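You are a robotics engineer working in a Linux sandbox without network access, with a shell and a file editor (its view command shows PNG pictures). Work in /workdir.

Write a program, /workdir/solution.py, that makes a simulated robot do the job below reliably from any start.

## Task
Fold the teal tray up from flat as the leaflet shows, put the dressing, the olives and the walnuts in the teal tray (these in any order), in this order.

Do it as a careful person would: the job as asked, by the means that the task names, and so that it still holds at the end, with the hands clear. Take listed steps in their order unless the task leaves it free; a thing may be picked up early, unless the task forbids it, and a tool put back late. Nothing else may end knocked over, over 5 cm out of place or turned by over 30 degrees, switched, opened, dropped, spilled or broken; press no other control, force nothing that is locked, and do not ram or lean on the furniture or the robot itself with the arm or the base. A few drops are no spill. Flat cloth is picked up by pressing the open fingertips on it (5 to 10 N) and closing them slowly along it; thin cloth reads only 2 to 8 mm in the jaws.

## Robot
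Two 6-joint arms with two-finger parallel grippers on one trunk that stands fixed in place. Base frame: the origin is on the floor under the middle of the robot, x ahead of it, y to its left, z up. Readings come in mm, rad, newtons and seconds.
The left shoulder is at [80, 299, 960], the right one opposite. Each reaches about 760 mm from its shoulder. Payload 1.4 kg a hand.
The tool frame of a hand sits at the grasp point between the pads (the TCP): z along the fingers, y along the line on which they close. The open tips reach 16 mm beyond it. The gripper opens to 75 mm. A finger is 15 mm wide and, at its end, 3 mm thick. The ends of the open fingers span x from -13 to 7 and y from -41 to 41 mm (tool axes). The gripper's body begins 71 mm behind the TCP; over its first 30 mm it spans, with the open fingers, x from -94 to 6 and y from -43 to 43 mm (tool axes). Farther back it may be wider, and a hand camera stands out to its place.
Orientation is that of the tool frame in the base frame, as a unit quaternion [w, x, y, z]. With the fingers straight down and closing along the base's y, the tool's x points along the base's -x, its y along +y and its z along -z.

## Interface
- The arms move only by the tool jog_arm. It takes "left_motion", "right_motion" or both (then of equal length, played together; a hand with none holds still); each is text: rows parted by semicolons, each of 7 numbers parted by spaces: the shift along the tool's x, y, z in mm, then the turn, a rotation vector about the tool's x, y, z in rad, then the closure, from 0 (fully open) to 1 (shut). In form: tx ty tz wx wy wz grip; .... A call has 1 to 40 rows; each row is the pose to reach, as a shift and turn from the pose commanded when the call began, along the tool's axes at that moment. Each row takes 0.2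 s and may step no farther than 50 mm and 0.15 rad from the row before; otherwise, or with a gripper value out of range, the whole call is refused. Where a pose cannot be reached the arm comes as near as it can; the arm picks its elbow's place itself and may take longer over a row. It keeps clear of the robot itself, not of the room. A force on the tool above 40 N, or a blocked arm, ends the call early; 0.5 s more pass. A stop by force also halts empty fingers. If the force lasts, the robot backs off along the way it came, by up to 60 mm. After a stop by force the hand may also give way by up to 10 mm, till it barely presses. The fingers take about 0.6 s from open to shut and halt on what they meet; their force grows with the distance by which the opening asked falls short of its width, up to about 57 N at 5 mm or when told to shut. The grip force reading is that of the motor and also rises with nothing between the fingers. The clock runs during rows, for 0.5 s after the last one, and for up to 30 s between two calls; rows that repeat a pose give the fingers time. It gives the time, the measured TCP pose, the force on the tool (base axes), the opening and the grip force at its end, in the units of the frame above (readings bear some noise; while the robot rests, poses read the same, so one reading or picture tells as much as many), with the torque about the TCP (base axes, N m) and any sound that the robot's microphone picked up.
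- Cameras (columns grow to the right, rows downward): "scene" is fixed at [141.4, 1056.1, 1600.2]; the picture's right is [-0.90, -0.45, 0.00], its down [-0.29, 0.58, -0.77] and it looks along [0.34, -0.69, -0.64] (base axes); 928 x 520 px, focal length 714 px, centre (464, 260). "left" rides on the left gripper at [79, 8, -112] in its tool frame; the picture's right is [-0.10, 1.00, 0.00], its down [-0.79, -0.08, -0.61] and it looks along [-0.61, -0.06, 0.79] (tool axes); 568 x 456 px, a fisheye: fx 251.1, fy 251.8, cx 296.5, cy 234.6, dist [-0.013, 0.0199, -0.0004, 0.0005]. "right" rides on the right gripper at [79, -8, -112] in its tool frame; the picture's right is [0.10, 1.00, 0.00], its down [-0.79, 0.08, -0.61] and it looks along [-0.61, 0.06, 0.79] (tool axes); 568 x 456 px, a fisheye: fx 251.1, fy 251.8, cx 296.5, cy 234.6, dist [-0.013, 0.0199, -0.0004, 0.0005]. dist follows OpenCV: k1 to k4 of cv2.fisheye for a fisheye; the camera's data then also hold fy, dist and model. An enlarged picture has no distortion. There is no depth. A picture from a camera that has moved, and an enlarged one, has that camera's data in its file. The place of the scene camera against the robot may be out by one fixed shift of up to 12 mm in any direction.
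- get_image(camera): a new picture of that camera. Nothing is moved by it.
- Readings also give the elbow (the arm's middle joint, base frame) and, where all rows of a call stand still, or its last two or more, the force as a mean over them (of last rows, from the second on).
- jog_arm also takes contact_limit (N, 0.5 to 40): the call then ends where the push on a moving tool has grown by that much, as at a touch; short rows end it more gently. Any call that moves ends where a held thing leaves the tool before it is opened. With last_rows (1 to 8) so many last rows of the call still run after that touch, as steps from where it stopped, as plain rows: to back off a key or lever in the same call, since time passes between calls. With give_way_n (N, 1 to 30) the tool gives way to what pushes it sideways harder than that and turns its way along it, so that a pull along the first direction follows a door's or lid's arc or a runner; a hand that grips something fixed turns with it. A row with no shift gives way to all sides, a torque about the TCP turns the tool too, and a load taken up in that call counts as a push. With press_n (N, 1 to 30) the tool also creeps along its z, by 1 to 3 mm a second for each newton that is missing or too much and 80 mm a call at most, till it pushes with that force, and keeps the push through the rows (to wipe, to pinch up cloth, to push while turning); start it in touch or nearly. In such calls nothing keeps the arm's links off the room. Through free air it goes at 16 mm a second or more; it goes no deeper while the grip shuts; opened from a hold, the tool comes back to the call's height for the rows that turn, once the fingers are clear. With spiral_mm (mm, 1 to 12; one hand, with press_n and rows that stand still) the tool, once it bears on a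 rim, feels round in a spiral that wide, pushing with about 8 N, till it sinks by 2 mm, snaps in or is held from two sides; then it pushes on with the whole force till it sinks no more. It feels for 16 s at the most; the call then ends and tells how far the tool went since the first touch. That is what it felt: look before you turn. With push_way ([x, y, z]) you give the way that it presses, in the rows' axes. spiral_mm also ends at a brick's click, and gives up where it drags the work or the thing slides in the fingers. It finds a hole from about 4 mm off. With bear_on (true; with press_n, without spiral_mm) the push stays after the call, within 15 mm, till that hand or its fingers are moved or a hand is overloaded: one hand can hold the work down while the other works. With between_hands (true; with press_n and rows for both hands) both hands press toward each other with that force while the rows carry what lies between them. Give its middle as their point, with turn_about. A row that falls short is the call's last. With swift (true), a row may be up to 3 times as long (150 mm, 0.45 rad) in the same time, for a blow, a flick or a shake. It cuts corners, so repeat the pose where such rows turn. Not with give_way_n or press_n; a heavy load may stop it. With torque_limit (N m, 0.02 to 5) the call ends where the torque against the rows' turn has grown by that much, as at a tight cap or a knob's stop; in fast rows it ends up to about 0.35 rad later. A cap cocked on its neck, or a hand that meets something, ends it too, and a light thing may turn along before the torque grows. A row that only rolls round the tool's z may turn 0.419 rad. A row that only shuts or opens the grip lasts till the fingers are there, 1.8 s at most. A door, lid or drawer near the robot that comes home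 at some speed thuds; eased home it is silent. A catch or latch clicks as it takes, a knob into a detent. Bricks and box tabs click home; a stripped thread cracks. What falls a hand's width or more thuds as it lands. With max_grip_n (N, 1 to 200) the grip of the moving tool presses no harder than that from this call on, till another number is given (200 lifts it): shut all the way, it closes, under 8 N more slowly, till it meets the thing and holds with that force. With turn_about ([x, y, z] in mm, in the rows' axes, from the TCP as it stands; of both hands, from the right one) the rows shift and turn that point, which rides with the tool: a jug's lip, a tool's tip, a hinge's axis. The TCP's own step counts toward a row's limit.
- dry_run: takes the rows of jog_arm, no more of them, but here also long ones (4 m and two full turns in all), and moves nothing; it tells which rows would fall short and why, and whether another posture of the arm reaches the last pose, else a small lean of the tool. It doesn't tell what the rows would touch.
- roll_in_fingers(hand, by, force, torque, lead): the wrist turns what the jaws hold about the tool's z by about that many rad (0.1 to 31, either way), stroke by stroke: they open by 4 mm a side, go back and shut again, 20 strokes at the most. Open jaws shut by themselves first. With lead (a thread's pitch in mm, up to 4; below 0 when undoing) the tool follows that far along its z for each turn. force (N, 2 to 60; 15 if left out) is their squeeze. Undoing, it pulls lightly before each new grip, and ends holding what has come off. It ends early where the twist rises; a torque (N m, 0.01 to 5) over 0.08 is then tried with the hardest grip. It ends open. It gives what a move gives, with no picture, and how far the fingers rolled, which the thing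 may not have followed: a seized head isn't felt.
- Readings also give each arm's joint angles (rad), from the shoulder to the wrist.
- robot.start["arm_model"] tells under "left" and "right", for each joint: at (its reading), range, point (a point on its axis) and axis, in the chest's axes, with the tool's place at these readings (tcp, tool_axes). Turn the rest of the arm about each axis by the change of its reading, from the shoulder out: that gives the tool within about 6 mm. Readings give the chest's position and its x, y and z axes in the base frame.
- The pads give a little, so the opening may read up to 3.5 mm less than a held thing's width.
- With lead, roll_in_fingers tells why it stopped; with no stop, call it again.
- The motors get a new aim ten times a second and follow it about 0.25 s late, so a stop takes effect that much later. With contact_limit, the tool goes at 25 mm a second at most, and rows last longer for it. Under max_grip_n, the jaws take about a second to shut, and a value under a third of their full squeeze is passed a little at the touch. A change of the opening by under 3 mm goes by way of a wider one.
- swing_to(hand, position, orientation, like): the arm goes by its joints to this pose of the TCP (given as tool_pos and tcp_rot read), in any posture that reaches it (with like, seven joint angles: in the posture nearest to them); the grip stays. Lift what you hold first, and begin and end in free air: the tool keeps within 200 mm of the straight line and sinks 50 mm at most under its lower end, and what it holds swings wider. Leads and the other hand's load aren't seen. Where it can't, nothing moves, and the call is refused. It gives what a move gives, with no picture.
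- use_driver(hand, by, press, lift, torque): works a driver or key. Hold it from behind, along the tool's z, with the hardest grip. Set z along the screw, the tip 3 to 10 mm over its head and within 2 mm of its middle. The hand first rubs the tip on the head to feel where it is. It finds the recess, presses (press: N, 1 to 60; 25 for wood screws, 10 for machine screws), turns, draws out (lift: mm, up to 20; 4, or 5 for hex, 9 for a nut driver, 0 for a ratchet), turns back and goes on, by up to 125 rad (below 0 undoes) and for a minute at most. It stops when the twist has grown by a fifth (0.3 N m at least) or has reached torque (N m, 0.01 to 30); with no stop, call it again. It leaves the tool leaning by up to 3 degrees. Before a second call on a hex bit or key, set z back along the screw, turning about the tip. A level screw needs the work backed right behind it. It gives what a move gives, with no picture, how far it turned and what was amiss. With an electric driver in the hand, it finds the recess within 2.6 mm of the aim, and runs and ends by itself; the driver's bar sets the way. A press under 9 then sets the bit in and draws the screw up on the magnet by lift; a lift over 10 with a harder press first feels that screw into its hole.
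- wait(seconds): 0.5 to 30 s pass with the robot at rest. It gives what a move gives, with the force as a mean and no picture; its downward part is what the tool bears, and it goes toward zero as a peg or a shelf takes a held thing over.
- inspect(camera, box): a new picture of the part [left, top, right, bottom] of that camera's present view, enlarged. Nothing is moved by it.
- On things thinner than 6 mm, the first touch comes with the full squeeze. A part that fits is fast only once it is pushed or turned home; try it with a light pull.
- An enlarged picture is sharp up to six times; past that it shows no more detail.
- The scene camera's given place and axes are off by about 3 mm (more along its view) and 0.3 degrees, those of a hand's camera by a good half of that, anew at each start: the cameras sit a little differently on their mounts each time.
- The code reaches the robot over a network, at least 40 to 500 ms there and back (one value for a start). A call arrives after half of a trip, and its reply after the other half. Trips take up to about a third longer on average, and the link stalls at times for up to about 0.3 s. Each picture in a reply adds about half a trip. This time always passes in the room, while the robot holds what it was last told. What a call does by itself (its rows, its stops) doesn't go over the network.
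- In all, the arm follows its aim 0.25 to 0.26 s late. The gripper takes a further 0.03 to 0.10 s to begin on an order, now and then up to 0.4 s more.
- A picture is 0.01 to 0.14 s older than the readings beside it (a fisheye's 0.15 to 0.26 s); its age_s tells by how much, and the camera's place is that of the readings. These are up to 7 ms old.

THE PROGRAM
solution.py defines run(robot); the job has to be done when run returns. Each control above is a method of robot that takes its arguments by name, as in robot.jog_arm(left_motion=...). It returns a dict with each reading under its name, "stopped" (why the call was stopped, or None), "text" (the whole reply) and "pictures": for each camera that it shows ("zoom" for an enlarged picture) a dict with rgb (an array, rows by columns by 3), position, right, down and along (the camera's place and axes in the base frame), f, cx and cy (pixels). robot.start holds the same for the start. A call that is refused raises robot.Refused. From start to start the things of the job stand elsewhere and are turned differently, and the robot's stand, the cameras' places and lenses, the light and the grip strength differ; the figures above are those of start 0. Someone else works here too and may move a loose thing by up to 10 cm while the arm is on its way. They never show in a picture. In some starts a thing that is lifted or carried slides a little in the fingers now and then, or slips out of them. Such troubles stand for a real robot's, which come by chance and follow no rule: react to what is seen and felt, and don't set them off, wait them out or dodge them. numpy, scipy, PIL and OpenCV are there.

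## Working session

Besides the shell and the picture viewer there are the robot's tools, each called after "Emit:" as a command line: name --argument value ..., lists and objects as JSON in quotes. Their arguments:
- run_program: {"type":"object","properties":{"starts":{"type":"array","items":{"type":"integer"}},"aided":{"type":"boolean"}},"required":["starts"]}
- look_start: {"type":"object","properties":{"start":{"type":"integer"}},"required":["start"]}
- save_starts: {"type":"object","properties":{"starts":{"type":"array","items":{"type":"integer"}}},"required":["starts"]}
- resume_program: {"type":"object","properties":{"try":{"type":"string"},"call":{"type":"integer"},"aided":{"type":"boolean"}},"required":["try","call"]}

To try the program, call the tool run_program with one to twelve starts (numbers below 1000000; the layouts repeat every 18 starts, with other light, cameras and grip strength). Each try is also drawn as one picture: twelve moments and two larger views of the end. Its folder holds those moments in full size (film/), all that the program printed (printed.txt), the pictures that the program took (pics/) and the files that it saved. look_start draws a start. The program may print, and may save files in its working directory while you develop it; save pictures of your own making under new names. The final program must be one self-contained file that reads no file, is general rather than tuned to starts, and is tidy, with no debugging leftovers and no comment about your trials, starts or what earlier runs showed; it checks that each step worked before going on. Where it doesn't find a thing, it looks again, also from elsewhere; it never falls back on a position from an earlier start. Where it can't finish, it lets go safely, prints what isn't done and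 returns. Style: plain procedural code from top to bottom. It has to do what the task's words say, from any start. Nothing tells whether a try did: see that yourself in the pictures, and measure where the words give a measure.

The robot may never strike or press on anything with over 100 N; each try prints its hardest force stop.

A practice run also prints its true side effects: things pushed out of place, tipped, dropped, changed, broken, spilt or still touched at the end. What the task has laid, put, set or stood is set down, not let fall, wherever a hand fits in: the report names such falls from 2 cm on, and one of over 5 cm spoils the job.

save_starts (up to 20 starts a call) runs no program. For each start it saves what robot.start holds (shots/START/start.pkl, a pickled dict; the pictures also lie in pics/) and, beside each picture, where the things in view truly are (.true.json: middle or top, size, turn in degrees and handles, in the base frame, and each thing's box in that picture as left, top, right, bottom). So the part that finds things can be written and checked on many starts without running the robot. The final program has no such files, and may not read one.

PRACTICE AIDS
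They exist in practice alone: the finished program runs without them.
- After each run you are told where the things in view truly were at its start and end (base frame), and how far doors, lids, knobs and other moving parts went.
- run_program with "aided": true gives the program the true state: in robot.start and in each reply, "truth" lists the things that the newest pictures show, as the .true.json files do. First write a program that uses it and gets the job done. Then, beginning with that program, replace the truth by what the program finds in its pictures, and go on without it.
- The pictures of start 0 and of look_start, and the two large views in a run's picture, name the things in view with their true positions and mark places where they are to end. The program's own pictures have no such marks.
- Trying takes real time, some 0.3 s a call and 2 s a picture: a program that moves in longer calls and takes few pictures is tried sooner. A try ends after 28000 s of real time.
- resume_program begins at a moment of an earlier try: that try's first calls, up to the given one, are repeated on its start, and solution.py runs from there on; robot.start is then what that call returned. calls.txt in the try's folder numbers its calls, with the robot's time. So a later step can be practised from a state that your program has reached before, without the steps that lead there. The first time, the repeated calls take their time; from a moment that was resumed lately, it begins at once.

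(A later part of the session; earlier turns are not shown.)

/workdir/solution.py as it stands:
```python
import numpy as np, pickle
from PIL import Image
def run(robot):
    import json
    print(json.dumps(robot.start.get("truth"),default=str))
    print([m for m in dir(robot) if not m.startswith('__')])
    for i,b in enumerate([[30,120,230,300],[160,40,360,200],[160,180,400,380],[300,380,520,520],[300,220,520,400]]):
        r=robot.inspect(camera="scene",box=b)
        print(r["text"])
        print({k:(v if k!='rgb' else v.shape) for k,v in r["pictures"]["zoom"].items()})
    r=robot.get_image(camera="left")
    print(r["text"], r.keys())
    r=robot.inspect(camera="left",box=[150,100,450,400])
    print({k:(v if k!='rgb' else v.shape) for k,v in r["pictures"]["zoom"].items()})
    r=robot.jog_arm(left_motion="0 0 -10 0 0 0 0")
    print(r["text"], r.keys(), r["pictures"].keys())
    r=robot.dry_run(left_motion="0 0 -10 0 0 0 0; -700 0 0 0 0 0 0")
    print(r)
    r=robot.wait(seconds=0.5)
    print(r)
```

```bash
cd /workdir; ls -R runs/002_start12; cut -c1-900 runs/002_start12/printed.txt; cat runs/002_start12/calls.txt
```

```text
runs/002_start12:
calls.txt
film
film.png
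pics
printed.txt
solution.py

runs/002_start12/film:
00_0s.png
01_0s.png
02_0s.png
03_5s.png
04_5s.png
05_5s.png
06_5s.png
07_5s.png
08_5s.png
09_5s.png
10_5s.png
11_5s.png

runs/002_start12/pics:
000_left.json
000_left.png
000_right.json
000_right.png
000_scene.json
000_scene.png
001_zoom.json
001_zoom.png
002_zoom.json
002_zoom.png
003_zoom.json
003_zoom.png
004_zoom.json
004_zoom.png
005_zoom.json
005_zoom.png
006_left.json
006_left.png
007_zoom.json
007_zoom.png
[{"name": "teal tray", "centre": [459.0, 199.0, 741.0], "size": [211.0, 92.0, 2.0], "yaw": 102.0, "tilt": 0, "foot_top_z": [740.0, 742.0]}, {"name": "dressing", "centre": [464.0, -181.0, 796.0], "size": [48.0, 48.0, 88.0], "yaw": -150.0, "tilt": 0, "foot_top_z": [752.0, 840.0]}, {"name": "teal tray inside", "top": [455.0, 198.0, 742.0], "size": [172.0, 66.0], "yaw": 102.0}, {"name": "olives", "centre": [385.0, -170.0, 790.0], "size": [48.0, 48.0, 76.0], "yaw": -142.0, "tilt": 0, "foot_top_z": [752.0, 828.0]}, {"name": "walnuts", "centre": [306.0, -159.0, 783.0], "size": [48.0, 48.0, 62.0], "yaw": -134.0, "tilt": 0, "foot_top_z": [752.0, 814.0]}, {"name": "teal tray back wall", "centre": [393.0, 185.0, 741.0], "moves": "turns", "axis": [-0.21, 0.98, 0.0], "pivot": [414.0, 189.0, 741.0], "now": -0.0, "shut_open": [90.0, 0.0]}, {"name": "teal tray right back ear", "centre": [370.0, 305.0, 7
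['Refused', '_answer', '_n', 'start']
2.89 times; it has an f, cx and cy of its own
{'position': array([ 226.8,  635.4, 1423.1]), 'right': array([-0.9233, -0.3841,  0.    ]), 'down': array([-0.282 ,  0.6779, -0.6789]), 'along': array([ 0.2608, -0.6268, -0.7342]), 'f': 2063.7, 'cx': 1340.4, 'cy': 404.4, 'age_s': 0.047, 'rgb': (520, 928, 3)}
3.25 times; it has an f, cx and cy of its own
{'position': array([ 226.8,  635.4, 1423.1]), 'right': array([-0.9233, -0.3841,  0.    ]), 'down': array([-0.282 ,  0.6779, -0.6789]), 'along': array([ 0.2608, -0.6268, -0.7342]), 'f': 2321.6, 'cx': 1127.0, 'cy': 715.0, 'age_s': 0.045, 'rgb': (520, 928, 3)}
2.60 times; it has an f, cx and cy of its own
{'position': array([ 226.8,  635.4, 1423.1]), 'right': array([-0.9233, -0.3841,  0.    ]), 'down': array([-0.282 ,  0.6779, -0.6789]), 'along': array([ 0.2608, -0.6268, -0.7342]), 'f': 1857.3, 'cx': 942.4, 'cy': 208.0, 'age_s': 0.034, 'rgb': (520, 928, 3)}
3.71 times; it has an f, cx and cy of its own
{'position': array([ 226.8,  635.4, 1423.1]), 'right': array([-0.9233, -0.3841,  0.    ]), 'down': array([-0.282 ,  0.6779, -0.6789]), 'along': array([ 0.2608, -0.6268, -0.7342]), 'f': 2653.3, 'cx': 664.6, 'cy': -445.7, 'age_s': 0.032, 'rgb': (520, 928, 3)}
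2.89 times; it has an f, cx and cy of its own
{'position': array([ 226.8,  635.4, 1423.1]), 'right': array([-0.9233, -0.3841,  0.    ]), 'down': array([-0.282 ,  0.6779, -0.6789]), 'along': array([ 0.2608, -0.6268, -0.7342]), 'f': 2063.7, 'cx': 620.0, 'cy': 115.6, 'age_s': 0.021, 'rgb': (520, 928, 3)}
taken dict_keys(['stopped', 'text', 'taken', 'truth', 'pictures'])
{'position': array([ 260.5,  208.6, 1065.4]), 'right': array([ 0.1007,  0.9949, -0.0038]), 'down': array([ 0.7874, -0.0774,  0.6115]), 'along': array([ 0.6081, -0.0646, -0.7912]), 'f': 344.7, 'cx': 275.0, 'cy': 246.0, 'age_s': 0.219, 'rgb': (568, 568, 3)}
time_s: 3.7
left_tool_pos: [340.7, 200.2, 962.6]
left_tcp_rot: [0.0, 0.001, 1.0, -0.002]
left_wrist_force: [-1.4, 0.8, -1.3]
left_moment: [-0.01, -0.01, -0.01]
left_finger_gap: 74.9
left_gripper_force: 0.1
left_joint angles: [0.297, 0.258, 0.0, 1.602, 1.279, 1.567, 0.295]
left_elbow: [143.0, 273.9, 1215.1]
right_tool_pos: [281.8, -433.8, 952.1]
right_tcp_rot: [-0.001, 0.002, 1.0, -0.003]
right_wrist_force: [0.3, -0.6, 0.4]
right_moment: [0.0, 0.02, -0.04]
right_finger_gap: 74.9
right_gripper_force: 0.0
right_joint angles: [-0.463, 0.103, 0.0, 1.829, 1.21, 1.578, -0.459]
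right_elbow: [101.9, -321.0, 1223.0]
left joints allow a turn about the tool's z of: [2.443, -1.745]
chest position: [-0.0, 0.1, 960.0]
chest axes: [[1.0, 0.0, 0.0], [0.0, 1.0, 0.0], [0.0, 0.0, 1.0]] dict_keys(['stopped', 'text', 'time_s', 'left_tool_pos', 'left_tcp_rot', 'left_wrist_force', 'left_moment', 'left_finger_gap', 'left_gripper_force', 'left_joint angles', 'left_elbow', 'right_tool_pos', 'right_tcp_rot', 'right_wrist_force', 'right_moment', 'right_finger_gap', 'right_gripper_force', 'right_joint angles', 'right_elbow', "left joints allow a turn about the tool's z of", 'chest position', 'chest axes', 'truth', 'pictures']) dict_keys([])
{'stopped': None, 'text': 'left hand would fall short: row 2 (row 2: joint 4 at its end (1 is at the shoulder); short by 595.0 mm and 0.0 rad; no clear posture reaches the last pose from here)', 'left hand would fall short': 'row 2 (row 2: joint 4 at its end (1 is at the shoulder); short by 595.0 mm and 0.0 rad; no clear posture reaches the last pose from here)', 'truth': [{'name': 'teal tray', 'centre': [459.0, 199.0, 741.0], 'size': [211.0, 92.0, 2.0], 'yaw': 102.0, 'tilt': 0, 'foot_top_z': [740.0, 742.0]}, {'name': 'dressing', 'centre': [464.0, -181.0, 796.0], 'size': [48.0, 48.0, 88.0], 'yaw': -150.0, 'tilt': 0, 'foot_top_z': [752.0, 840.0]}, {'name': 'teal tray inside', 'top': [455.0, 198.0, 742.0], 'size': [172.0, 66.0], 'yaw': 102.0}, {'name': 'olives', 'centre': [385.0, -170.0, 790.0], 'size': [48.0, 48.0, 76.0], 'yaw': -142.0, 'tilt': 0, 'foot_top_z': [752.0, 828.0]}, {'name': '
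{'stopped': None, 'text': 'time_s: 5.3\nleft_tool_pos: [340.8, 200.2, 962.6]\nleft_tcp_rot: [0.001, 0.001, 1.0, -0.002]\nleft_wrist_force: [-0.5, -0.7, -1.4]\nleft_mean force: [-0.86, 0.19, -0.37]\nleft_moment: [0.03, -0.02, -0.03]\nleft_finger_gap: 74.9\nleft_gripper_force: 0.0\nleft_joint angles: [0.297, 0.258, 0.0, 1.602, 1.279, 1.567, 0.295]\nleft_elbow: [143.0, 273.9, 1215.1]\nright_tool_pos: [281.8, -433.7, 952.1]\nright_tcp_rot: [-0.001, 0.002, 1.0, -0.003]\nright_wrist_force: [-0.1, 0.1, -0.7]\nright_mean force: [0.28, -0.37, 0.03]\nright_moment: [0.02, 0.03, 0.04]\nright_finger_gap: 74.9\nright_gripper_force: 0.1\nright_joint angles: [-0.463, 0.103, 0.0, 1.829, 1.21, 1.578, -0.459]\nright_elbow: [101.9, -321.0, 1223.0]\nchest position: [-0.0, 0.1, 960.0]\nchest axes: [[1.0, 0.0, 0.0], [0.0, 1.0, 0.0], [0.0, 0.0, 1.0]]', 'time_s': 5.3, 'left_tool_pos': [340.8, 200.2, 962.6], 'lef
1 0.2 s inspect
2 0.6 s inspect
3 1.0 s inspect
4 1.4 s inspect
5 1.8 s inspect
6 2.2 s get_image
7 2.6 s inspect
8 3.7 s jog_arm
9 4.0 s dry_run
10 5.3 s wait
```

```bash
cd /workdir; cat > /tmp/mont.py <<'E'
import sys
from PIL import Image, ImageDraw
out=sys.argv[1]; n=int(sys.argv[2]); fs=sys.argv[3:]
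ims=[Image.open(f).convert('RGB') for f in fs]
w=max(i.width for i in ims); h=max(i.height for i in ims)
M=Image.new('RGB',(w*n,h*((len(ims)+n-1)//n)))
for k,i in enumerate(ims):
    ImageDraw.Draw(i).text((4,4),fs[k].split('/')[-1],fill=(255,255,0))
    M.paste(i,((k%n)*w,(k//n)*h))
if M.width>1900: M=M.resize((1900,int(M.height*1900/M.width)),Image.LANCZOS)
M.save(out)
E
cp /tmp/mont.py /workdir/mont.py; python3 mont.py /tmp/m.png 2 runs/002_start12/pics/00[1-57]_zoom.png
```

```text
(no output)
```

View /tmp/m.png

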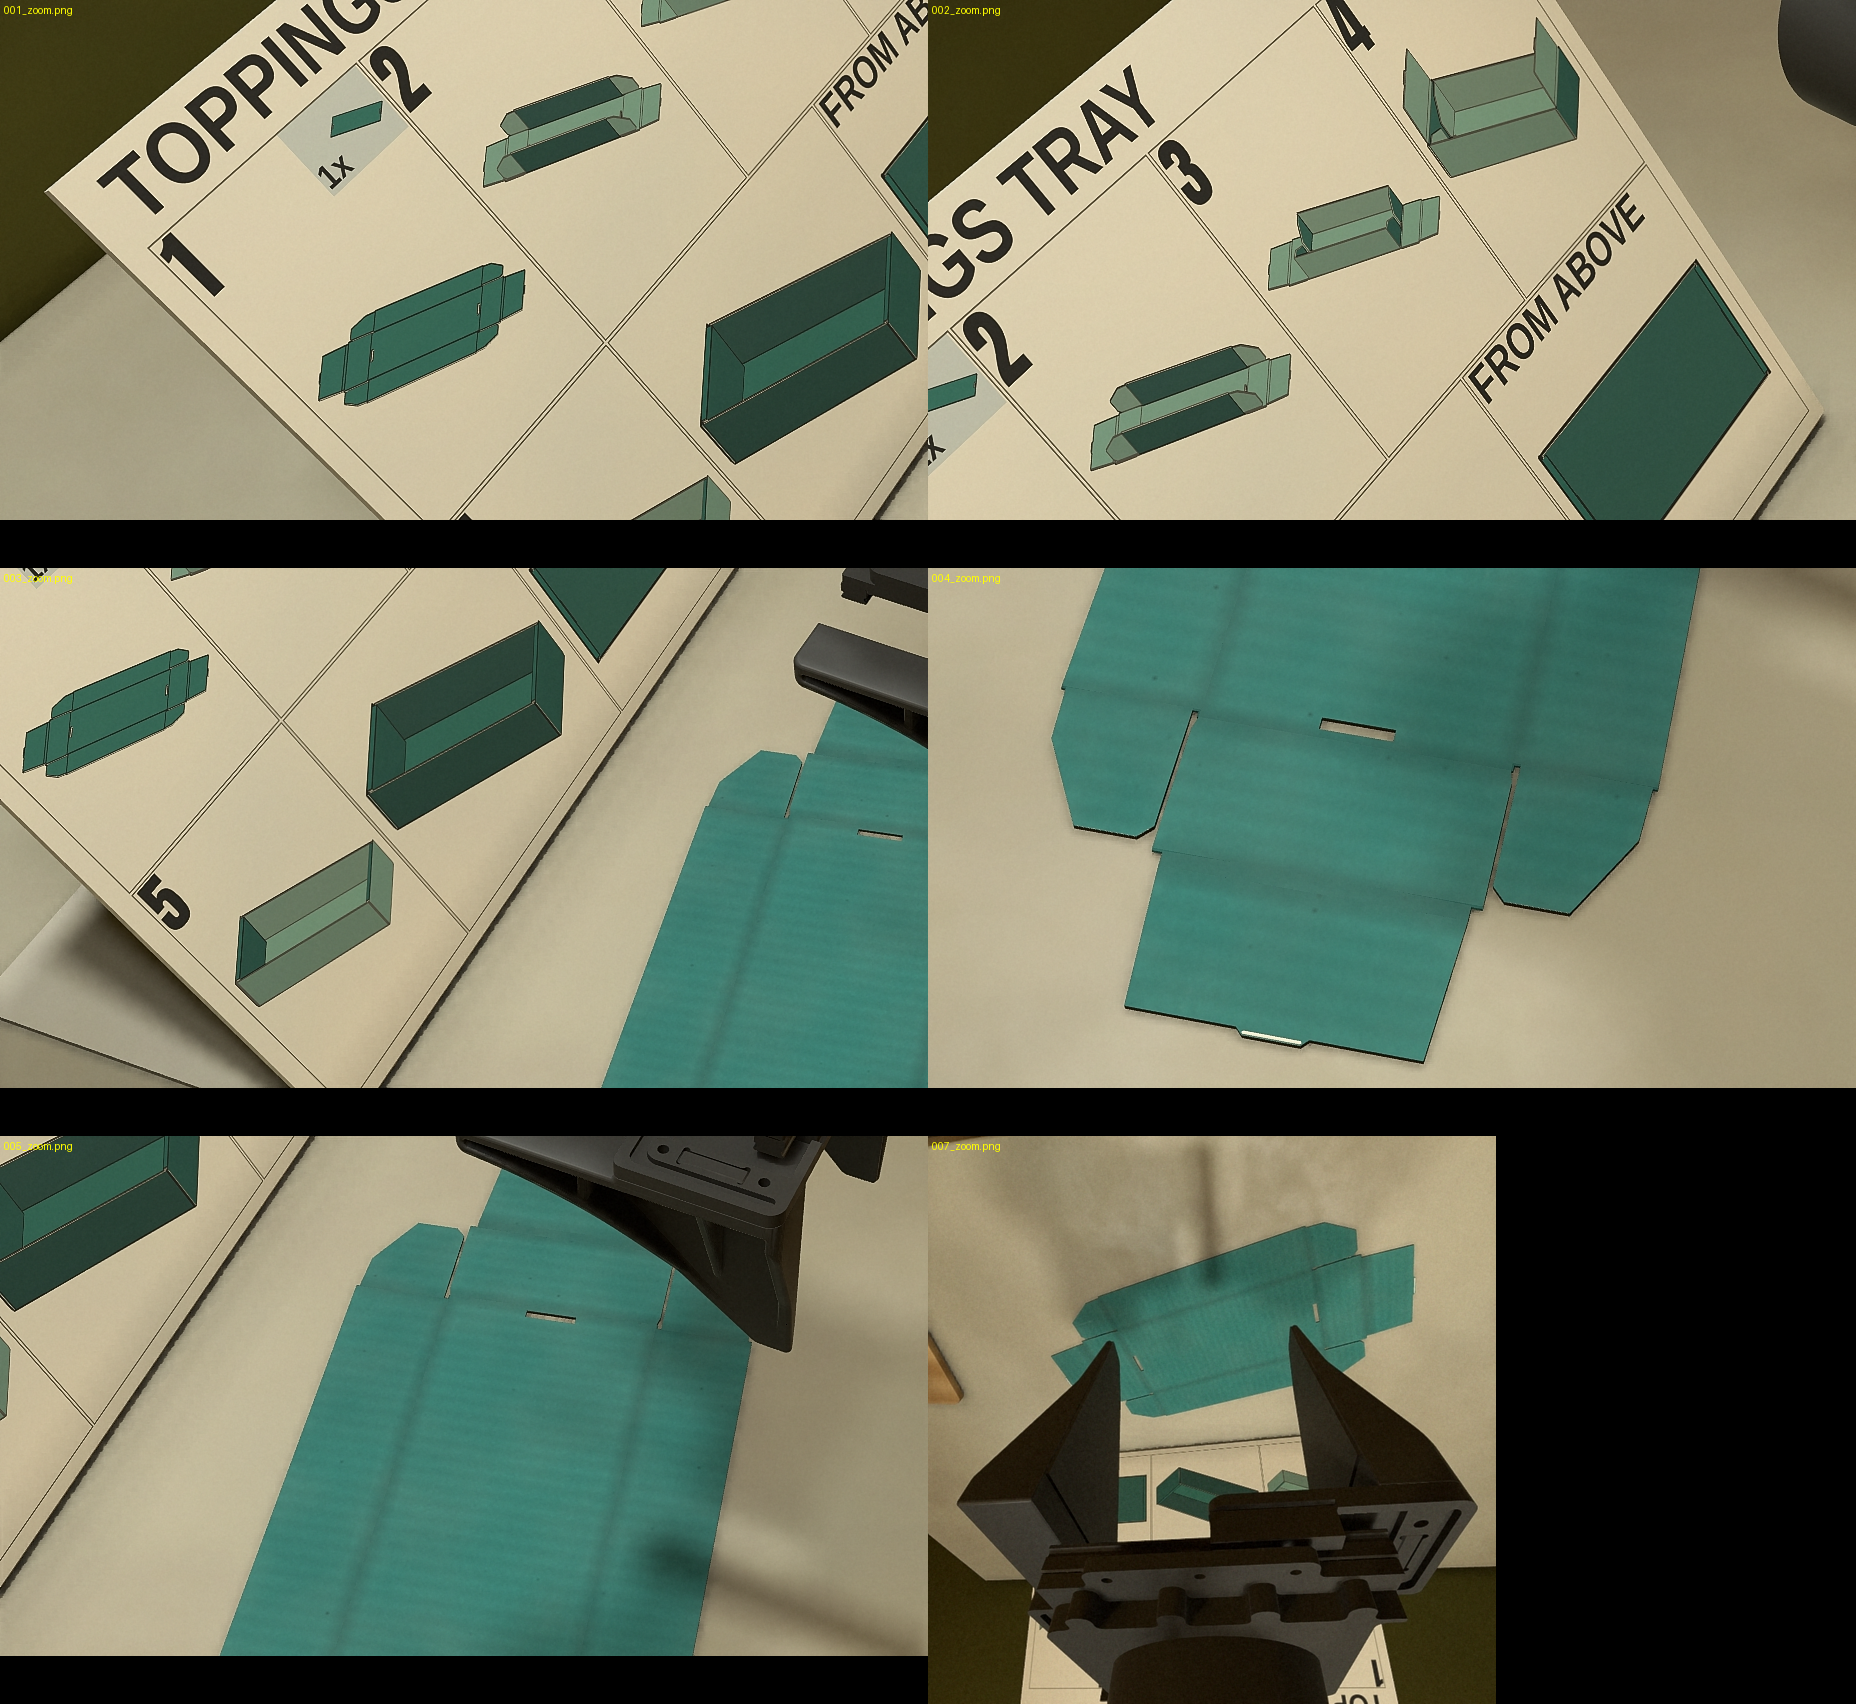

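```bash
cd /workdir; pip list 2>/dev/null | head -40; cat > /tmp/rect.py <<'E'
import numpy as np, json, cv2
from PIL import Image, ImageDraw
def load(p):
    c=json.load(open(p+'.json')); c['rgb']=np.array(Image.open(p+'.png').convert('RGB')); return c
def proj(c,P):
    d=P-np.array(c['position']); x=d@np.array(c['right']); y=d@np.array(c['down']); z=d@np.array(c['along'])
    return np.stack([c['cx']+c['f']*x/z,c['cy']+c['f']*y/z],-1)
c=load('runs/002_start12/pics/004_zoom')
a=np.radians(101.8); U=np.array([np.cos(a),np.sin(a),0]);V=np.array([-np.sin(a),np.cos(a),0])
S=8
u=np.arange(70,220,1/S); v=np.arange(-100,100,1/S)
P=np.array([459,199,742.])+u[:,None,None]*U+v[None,:,None]*V
q=proj(c,P).astype(np.float32)
im=cv2.remap(c['rgb'],q[...,0],q[...,1],cv2.INTER_CUBIC)
I=Image.fromarray(im);d=ImageDraw.Draw(I)
for k in range(70,220,10): d.line([(0,(k-70)*S),(15,(k-70)*S)],fill='red'); d.text((18,(k-70)*S-5),str(k),fill='red')
for k in range(-100,100,10): d.line([((k+100)*S,0),((k+100)*S,15)],fill='red'); d.text(((k+100)*S,18),str(k),fill='red')
I.save('/tmp/m.png')
E
python3 /tmp/rect.py
```

```text
(no output)
```

View /tmp/m.png

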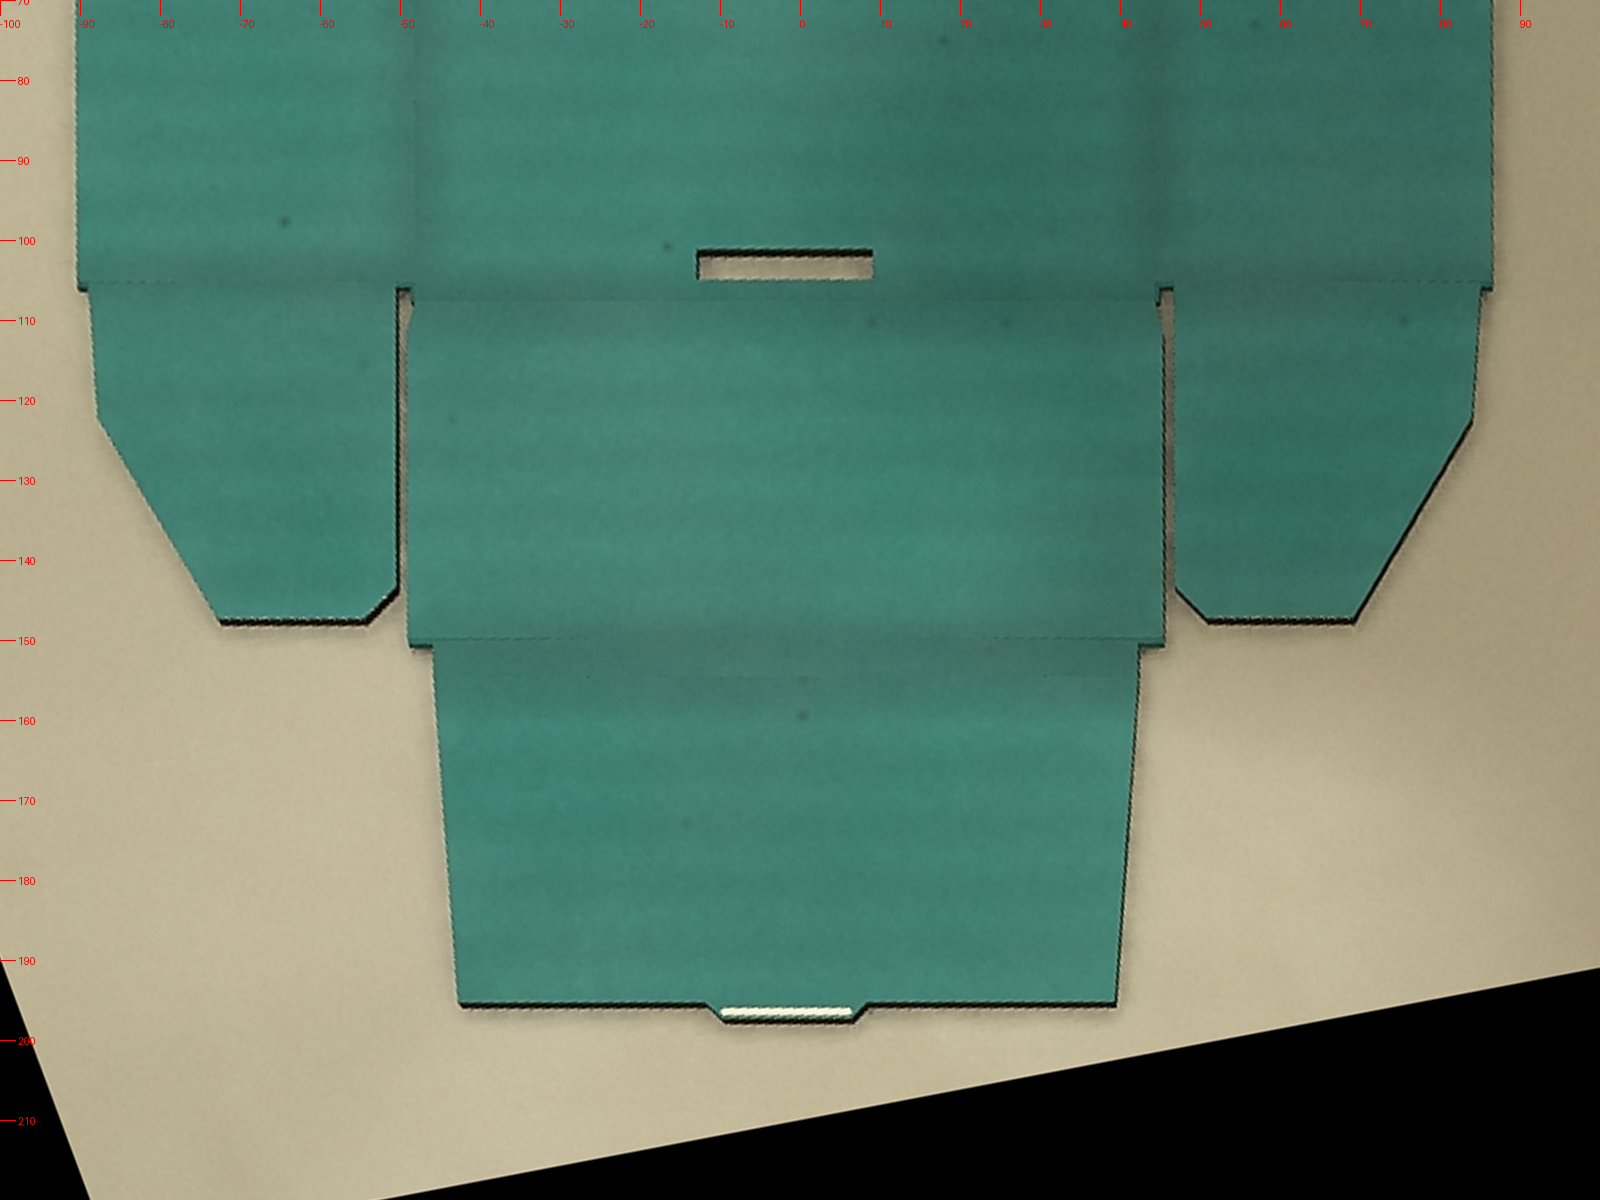

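```bash
cd /workdir; cat > /tmp/top.py <<'E'
import numpy as np, json, cv2
from PIL import Image, ImageDraw
def load(p):
    c=json.load(open(p+'.json')); c['rgb']=np.array(Image.open(p+'.png').convert('RGB')); return c
def proj(c,P):
    d=P-np.array(c['position']); x=d@np.array(c['right']); y=d@np.array(c['down']); z=d@np.array(c['along'])
    return np.stack([c['cx']+c['f']*x/z,c['cy']+c['f']*y/z],-1)
M=Image.new('RGB',(460*4,300*5))
for i in range(18):
    c=load(f'shots/{i}/pics/000_scene')
    S=0.4
    x=np.arange(850,100,-1/S); y=np.arange(650,-500,-1/S)
    P=np.stack(np.broadcast_arrays(x[:,None],y[None,:],741.),-1)
    q=proj(c,P).astype(np.float32)
    I=Image.fromarray(cv2.remap(c['rgb'],q[...,0],q[...,1],cv2.INTER_LINEAR));d=ImageDraw.Draw(I)
    for k in range(200,850,100): d.line([(0,(850-k)*S),(460,(850-k)*S)],fill=(255,0,0) if k==400 else (90,90,90)); d.text((2,(850-k)*S-10),str(k),fill='yellow')
    for k in range(-400,650,200): d.line([((650-k)*S,0),((650-k)*S,300)],fill=(255,0,0) if k==0 else (90,90,90))
    for t in json.load(open(f'shots/{i}/pics/000_scene.true.json'))['things']:
        if t['name'] in('dressing','olives','walnuts'):
            X,Y=t['centre'][:2]; d.ellipse([(650-Y-24)*S,(850-X-24)*S,(650-Y+24)*S,(850-X+24)*S],outline='white')
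    d.text((430,4),str(i),fill='white')
    M.paste(I,((i%4)*460,(i//4)*300))
M.save('/tmp/m.png')
E
python3 /tmp/top.py; python3 -c "import numpy,scipy,cv2,PIL;print(numpy.__version__,scipy.__version__,cv2.__version__,PIL.__version__)"; python3 -c "import matplotlib"; which gcc g++ cc
```

```text
2.3.5 1.16.1 4.12.0 12.3.0Traceback (most recent call last):
  File "<string>", line 1, in <module>
    import matplotlib
ModuleNotFoundError: No module named 'matplotlib'
which: no gcc in (/usr/local/sbin:/usr/local/bin:/usr/sbin:/usr/bin:/sbin:/bin)
which: no g++ in (/usr/local/sbin:/usr/local/bin:/usr/sbin:/usr/bin:/sbin:/bin)
which: no cc in (/usr/local/sbin:/usr/local/bin:/usr/sbin:/usr/bin:/sbin:/bin)
```

View /tmp/m.png

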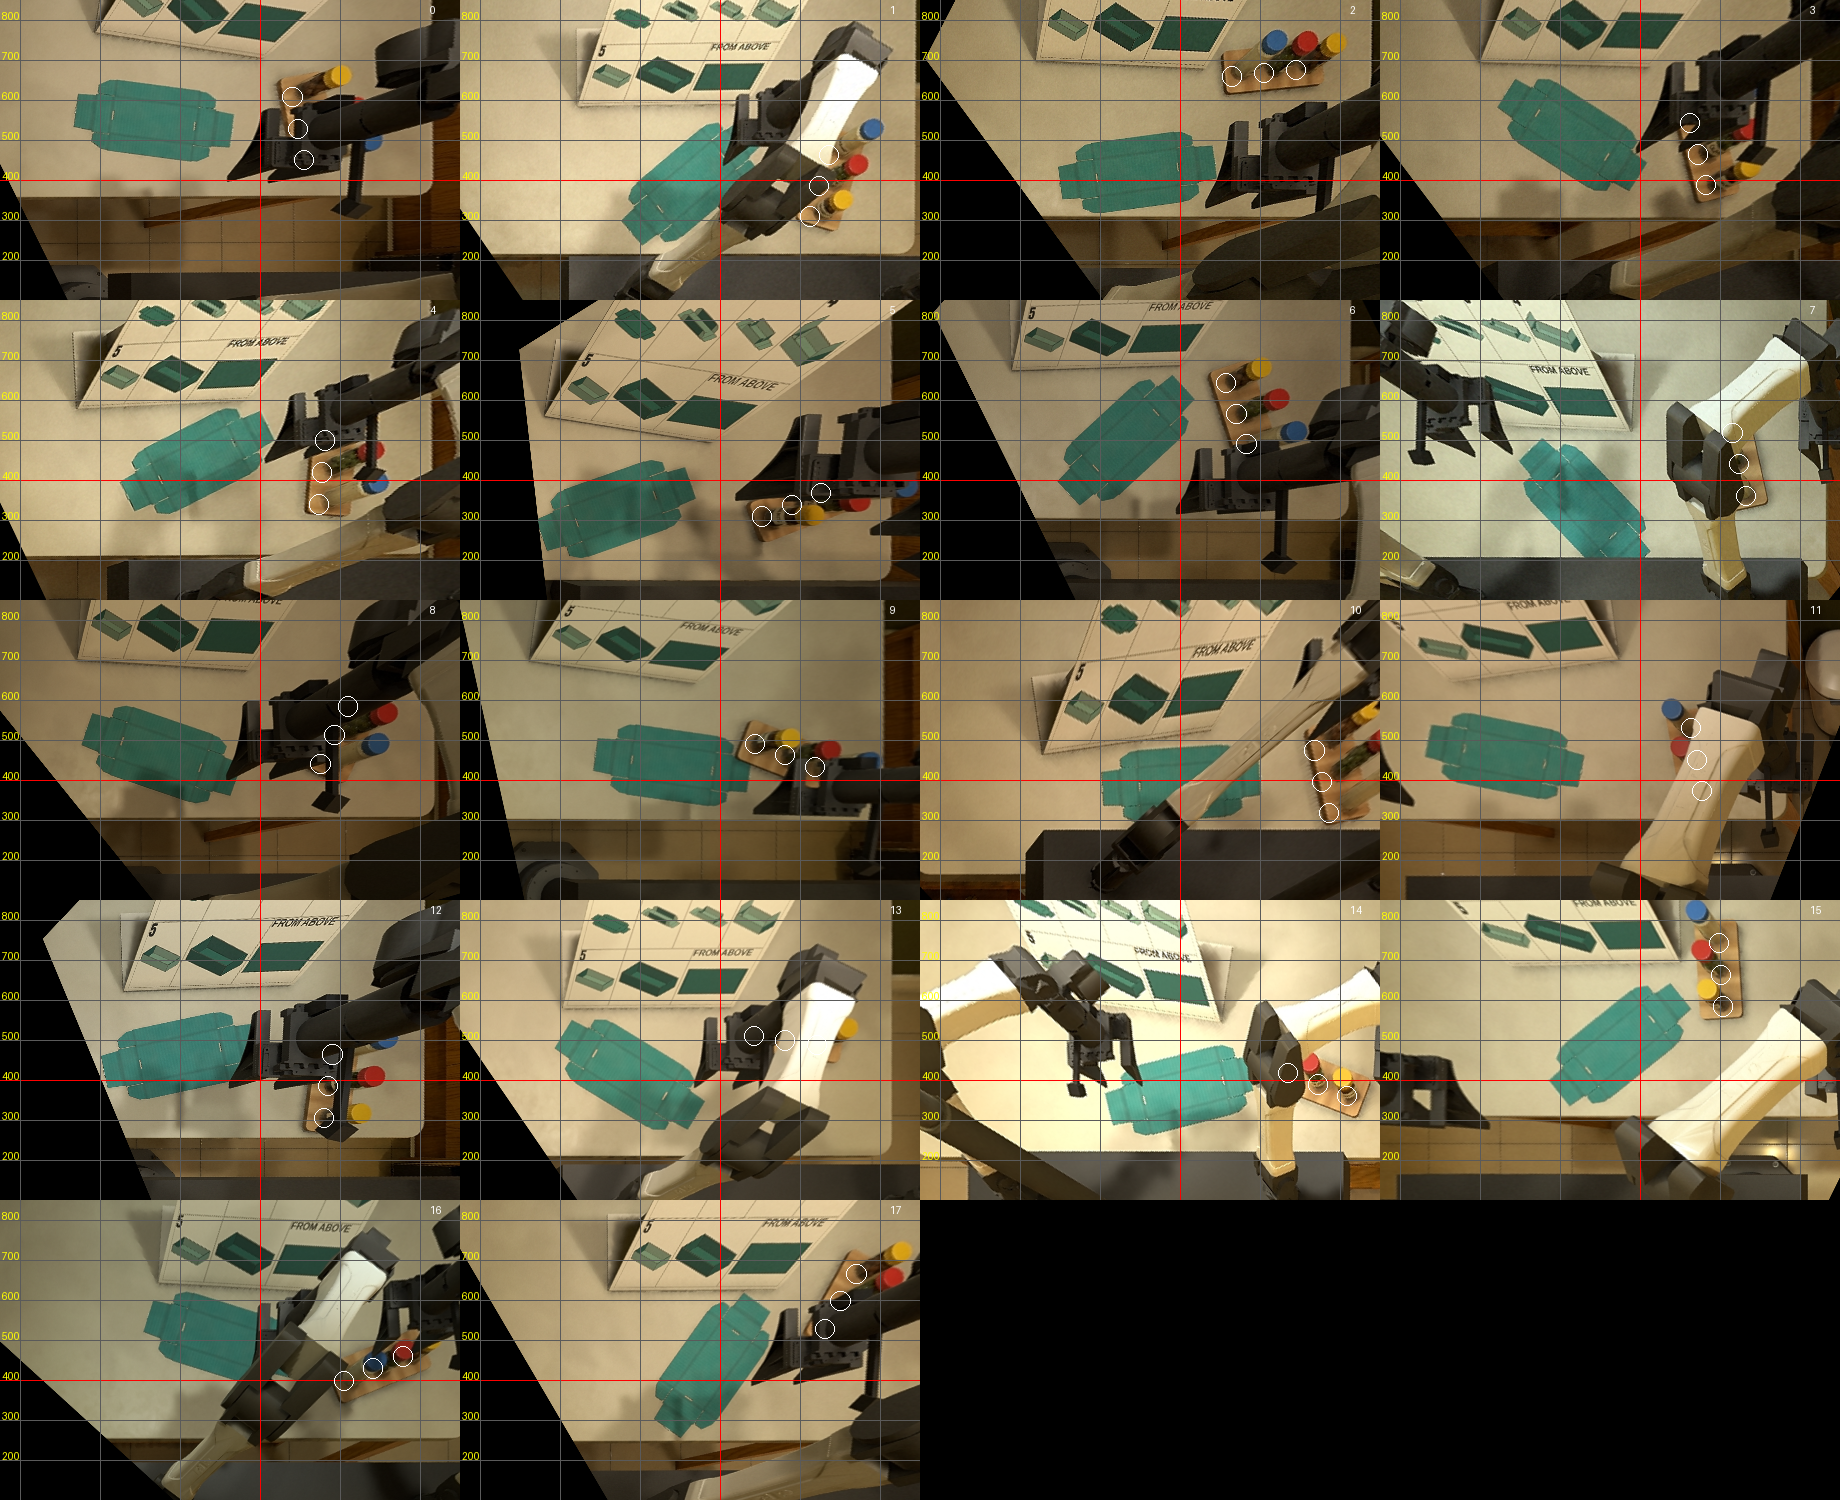

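```bash
mkdir -p /workdir/dev; cd /workdir/dev; cat > lib.py <<'E'
import numpy as np, cv2, json, pickle
from scipy.spatial.transform import Rotation as Rot
np.set_printoptions(precision=1,suppress=True,linewidth=200)
A=np.array
def unit(v): v=A(v,float); return v/np.linalg.norm(v)
def rv(v): return cv2.Rodrigues(A(v,float))[0]
def lg(R): return Rot.from_matrix(R).as_rotvec()
def pose(p,R):
    T=np.eye(4); T[:3,:3]=R; T[:3,3]=p; return T
def axes(z,x=None,y=None):
    z=unit(z)
    if x is not None:
        y=unit(np.cross(z,x)); x=np.cross(y,z)
    else:
        x=unit(np.cross(y,z)); y=np.cross(z,x)
    return np.stack([x,y,z],1)
def Rx(d): return rv([np.radians(d),0,0])
def Ry(d): return rv([0,np.radians(d),0])
def Rz(d): return rv([0,0,np.radians(d)])
def tr(x,y,z): return pose([x,y,z],np.eye(3))
inv=np.linalg.inv
DOWN=np.diag([-1.,1,-1])
def qpose(r,h):
    w,x,y,z=r[h+'_tcp_rot']; return pose(r[h+'_tool_pos'],Rot.from_quat([x,y,z,w]).as_matrix())
J=[0,1,3,4,5,6]
class Arm:
    def __init__(s,m,chest=(0,0,960)):
        s.at=A(m['at'])[J]; s.rng=A(m['range'])[J]; s.pt=A(m['point'])[J]+chest; s.ax=A(m['axis'])[J]
        s.ax/=np.linalg.norm(s.ax,axis=1)[:,None]
        s.T0=pose(A(m['tcp'])+chest,Rot.from_matrix(A(m['tool_axes']).T).as_matrix())
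    def fk(s,q):
        R=np.eye(3);t=np.zeros(3);P=[];X=[]
        for i in range(6):
            p=R@s.pt[i]+t; a=R@s.ax[i]; P.append(p);X.append(a)
            D=rv(a*(q[i]-s.at[i])); R=D@R; t=D@(t-p)+p
        return pose(t,R)@s.T0,A(P),A(X)
    def ik(s,T,q=None,n=60):
        q=s.at.copy() if q is None else A(q,float)
        for k in range(n):
            F,P,X=s.fk(q)
            e=np.r_[T[:3,3]-F[:3,3],200*cv2.Rodrigues(T[:3,:3]@F[:3,:3].T)[0].ravel()]
            if np.linalg.norm(e)<0.05: break
            Jm=np.r_[np.cross(X,F[:3,3]-P).T,200*X.T]
            dq=np.linalg.solve(Jm.T@Jm+25*np.eye(6),Jm.T@e)
            dq*=min(1,0.4/np.abs(dq).max())
            q=np.clip(q+dq,s.rng[:,0],s.rng[:,1])
        return q,np.linalg.norm(e)
def project(c,P):
    d=A(P,float)-c['position']; x=d@c['right']; y=d@c['down']; z=d@c['along']
    if c.get('model')=='fisheye':
        r=np.hypot(x,y)+1e-9; t=np.arctan2(r,z); k=c['dist']; td=t*(1+k[0]*t**2+k[1]*t**4+k[2]*t**6+k[3]*t**8)
        return np.stack([c['cx']+c['f']*td*x/r,c['cy']+c['fy']*td*y/r],-1)
    return np.stack([c['cx']+c['f']*x/z,c['cy']+c['f']*y/z],-1)
class S: pass
def init(robot):
    S.robot=robot; S.r=robot.start; S.scene=robot.start['pictures'].get('scene') 
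    S.cmd={h:qpose(S.r,h) for h in('left','right')}
    S.grip={h:0. if S.r[h+'_finger_gap']>70 else 1. if S.r[h+'_finger_gap']<4 else 1-S.r[h+'_finger_gap']/75 for h in('left','right')}
    S.truth=robot.start.get('truth')
    if 'arm_model' in robot.start: S.arm={h:Arm(robot.start['arm_model'][h]) for h in('left','right')}
def took(r):
    if 'left_tool_pos' in r: S.r=r
    if r.get('truth'): S.truth=r['truth']
    return r
def meas(h): return qpose(S.r,h)
def interp(Ta,Tb,f):
    return pose(Ta[:3,3]*(1-f)+Tb[:3,3]*f,Ta[:3,:3]@rv(lg(Ta[:3,:3].T@Tb[:3,:3])*f))
def go(left=None,right=None,step=30,turn=0.12,hold=0,**kw):
    """each hand: list of poses or (pose,grip)"""
    paths={h:(p if isinstance(p,list) else [p]) for h,p in(('left',left),('right',right)) if p is not None}
    n=max(len(p) for p in paths.values()); rows={h:[] for h in paths}
    cur={h:(S.cmd[h],S.grip[h]) for h in paths}
    for i in range(n):
        nxt={}
        for h,p in paths.items():
            e=p[min(i,len(p)-1)]
            nxt[h]=(cur[h][0] if e[0] is None else e[0],e[1]) if isinstance(e,tuple) else (e,cur[h][1])
        m=1
        for h in paths:
            D=inv(cur[h][0])@nxt[h][0]
            m=max(m,int(np.ceil(np.linalg.norm(D[:3,3])/step)),int(np.ceil(np.linalg.norm(lg(D[:3,:3]))/turn)))
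        for k in range(1,m+1):
            for h in paths: rows[h].append((interp(cur[h][0],nxt[h][0],k/m),cur[h][1]+(nxt[h][1]-cur[h][1])*k/m))
        cur=nxt
    for h in paths: rows[h]+=[rows[h][-1]]*hold
    N=len(next(iter(rows.values())))
    i=0
    while i<N:
        j=min(N,i+40)
        for h in paths:
            for k in range(i,j):
                if np.linalg.norm(lg(S.cmd[h][:3,:3].T@rows[h][k][0][:3,:3]))>1.2: j=max(k,i+1); break
        args={}
        for h in paths:
            I=inv(S.cmd[h]); L=[]
            for T,g in rows[h][i:j]:
                D=I@T; L.append(' '.join('%.2f'%v for v in D[:3,3])+' '+' '.join('%.5f'%v for v in lg(D[:3,:3]))+' %.3f'%g)
            args[h+'_motion']='; '.join(L)
        r=took(S.robot.jog_arm(**args,**kw))
        for h in paths: S.cmd[h],S.grip[h]=rows[h][j-1]
        extra=[l for l in r['text'].split('\n') if not l.startswith(('left_','right_','chest','time_s','left joints','right joints'))]
        if extra: print('   !',extra)
        if r['stopped']:
            for h in paths: S.cmd[h]=meas(h)
            return r
        i=j
    return r
def show(h,tag=''):
    M=meas(h); C=S.cmd[h]
    print(tag,h[0],'t',S.r['time_s'],'p',M[:3,3],'m-c',M[:3,3]-C[:3,3],np.degrees(lg(M[:3,:3]@C[:3,:3].T)),'F',S.r[h+'_wrist_force'],'gap',S.r[h+'_finger_gap'])
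def pic(cam): return took(S.robot.get_image(camera=cam))['pictures'][cam]
def zoom(P,half=60):
    if S.scene is None: S.scene=pic('scene')
    c=S.scene; q=project(c,P); s=half*c['f']/np.linalg.norm(A(P)-c['position'])
    b=[max(0,q[0]-s*1.78),max(0,q[1]-s),min(927,q[0]+s*1.78),min(519,q[1]+s)]
    return took(S.robot.inspect(camera='scene',box=[int(v) for v in b]))['pictures']['zoom']
def thing(n):
    for t in S.truth:
        if t['name']==n: return t
def angles():
    t=thing('teal tray')
    s=' '.join('%s=%.0f'%(''.join(w[0] for w in x['name'].split()[2:]),x['now']) for x in sorted(S.truth,key=lambda x:x['name']) if 'now' in x)
    return (str((t['centre'],t['yaw'],t['tilt'])) if t else '')+' '+s
E
cat > mk.sh <<'E'
#!/bin/sh
cd /workdir/dev; cat "$@" > /workdir/solution.py; python3 -m py_compile /workdir/solution.py
E
chmod +x mk.sh
cat > e1.py <<'E'
def run(robot):
    init(robot)
    c=S.scene; P=A([400,250,860.])
    v=unit(P-c['position'])
    d=unit(A([0,0,-1.])-v*(-v[2]))
    for R in [axes(d,y=v),axes(d,y=-v),axes(d,x=v),axes(d,x=-v)]:
        q,e=S.arm['left'].ik(pose(P,R)); print(q,e)
        if e>1: continue
        w=Rot.from_matrix(R).as_quat()
        try: took(robot.swing_to(hand='left',position=list(P),orientation=[w[3],w[0],w[1],w[2]]))
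        except robot.Refused as x: print(x); continue
        S.cmd['left']=pose(P,R); show('left')
        for g in (0,1):
            go(left=(None,g),hold=2); show('left')
            print(meas('left').tolist())
            zoom(P-R[:,2]*90,140)
            zoom(P-R[:,2]*20,50)
E
./mk.sh lib.py e1.py; cat > /tmp/t.py <<'E'
exec(open('/workdir/dev/lib.py').read())
s=pickle.load(open('/workdir/shots/12/start.pkl','rb'))
a=Arm(s['arm_model']['left']); c=s['pictures']['scene']
for P in [A([400,250,860.]),A([300,300,860.]),A([350,350,900.])]:
    v=unit(P-c['position']); d=unit(A([0,0,-1.])-v*(-v[2]))
    for R in [axes(d,y=v),axes(d,y=-v),axes(d,x=v),axes(d,x=-v)]: print(P,d,a.ik(pose(P,R)))
E
python3 /tmp/t.py
```

```text
[400. 250. 860.] [-0.3  0.7 -0.6] (array([ 0.5,  0.9,  1.3,  1.5,  2.1, -2. ]), np.float64(46.145217091221866))
[400. 250. 860.] [-0.3  0.7 -0.6] (array([0.3, 1.4, 0.2, 1.5, 2.2, 1. ]), np.float64(216.4750372222218))
[400. 250. 860.] [-0.3  0.7 -0.6] (array([0.4, 0.9, 1.3, 1.5, 2.2, 2.1]), np.float64(99.43164298625592))
[400. 250. 860.] [-0.3  0.7 -0.6] (array([ 0.4,  1.2,  0.9,  1.5,  2.1, -0.5]), np.float64(90.86284328423196))
[300. 300. 860.] [-0.2  0.8 -0.5] (array([ 0.6,  0.6,  2.1,  1.3,  2.2, -2. ]), np.float64(0.0006258484655346279))
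[300. 300. 860.] [-0.2  0.8 -0.5] (array([0.4, 0.7, 1.8, 1.4, 2.3, 0.9]), np.float64(0.016164799238827375))
[300. 300. 860.] [-0.2  0.8 -0.5] (array([0.4, 0.5, 2. , 1.4, 2.3, 2.1]), np.float64(92.3638578475165))
[300. 300. 860.] [-0.2  0.8 -0.5] (array([ 0.5,  0.8,  1.9,  1.3,  2.2, -0.5]), np.float64(0.0001513135574083111))
[350. 350. 900.] [-0.3  0.8 -0.5] (array([ 0.3,  0.6,  1.8,  1.5,  2.3, -2.1]), np.float64(12.590320814955737))
[350. 350. 900.] [-0.3  0.8 -0.5] (array([0.2, 0.8, 1.4, 1.5, 2.4, 0.9]), np.float64(36.016071343509935))
[350. 350. 900.] [-0.3  0.8 -0.5] (array([0.2, 0.6, 1.7, 1.5, 2.4, 2.1]), np.float64(71.10167567701019))
[350. 350. 900.] [-0.3  0.8 -0.5] (array([ 0.3,  0.8,  1.6,  1.5,  2.3, -0.6]), np.float64(5.602803215072447))
```

```bash
cd /workdir/dev; sed -i 's/P=A(\[400,250,860.\])/P=A([520,330,930.])/; s/d=unit(A(\[0,0,-1.\])-v\*(-v\[2\]))/d=unit(np.cross([0,0,1.],v))/' e1.py; ./mk.sh lib.py e1.py;  cat > /tmp/t.py <<'E'
exec(open('/workdir/dev/lib.py').read())
s=pickle.load(open('/workdir/shots/12/start.pkl','rb'))
a=Arm(s['arm_model']['left']); c=s['pictures']['scene']
for P in [A([520,330,930.])]:
    v=unit(P-c['position']); d=unit(np.cross([0,0,1.],v))
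    for R in [axes(d,y=v),axes(d,y=-v),axes(d,x=v),axes(d,x=-v)]: print(P,d,a.ik(pose(P,R)),project(c,P),project(c,P-d*250))
E
python3 /tmp/t.py
```

```text
[520. 330. 930.] [ 0.7  0.7 -0. ] (array([ 0.2,  0.8,  2.4, -1.5,  2.5,  2.1]), np.float64(71.4668971824019)) [290.  311.1] [546.2 237.8]
[520. 330. 930.] [ 0.7  0.7 -0. ] (array([ 0.3,  0.6,  2.2, -1.3,  2.6, -0.9]), np.float64(0.0001364922537948777)) [290.  311.1] [546.2 237.8]
[520. 330. 930.] [ 0.7  0.7 -0. ] (array([ 0.2,  0.5,  2.4, -1.4,  2.5,  0.7]), np.float64(3.304882878204675e-05)) [290.  311.1] [546.2 237.8]
[520. 330. 930.] [ 0.7  0.7 -0. ] (array([ 0.3,  0.9,  2.2, -1.5,  2.6, -2.1]), np.float64(76.16857148494817)) [290.  311.1] [546.2 237.8]
```

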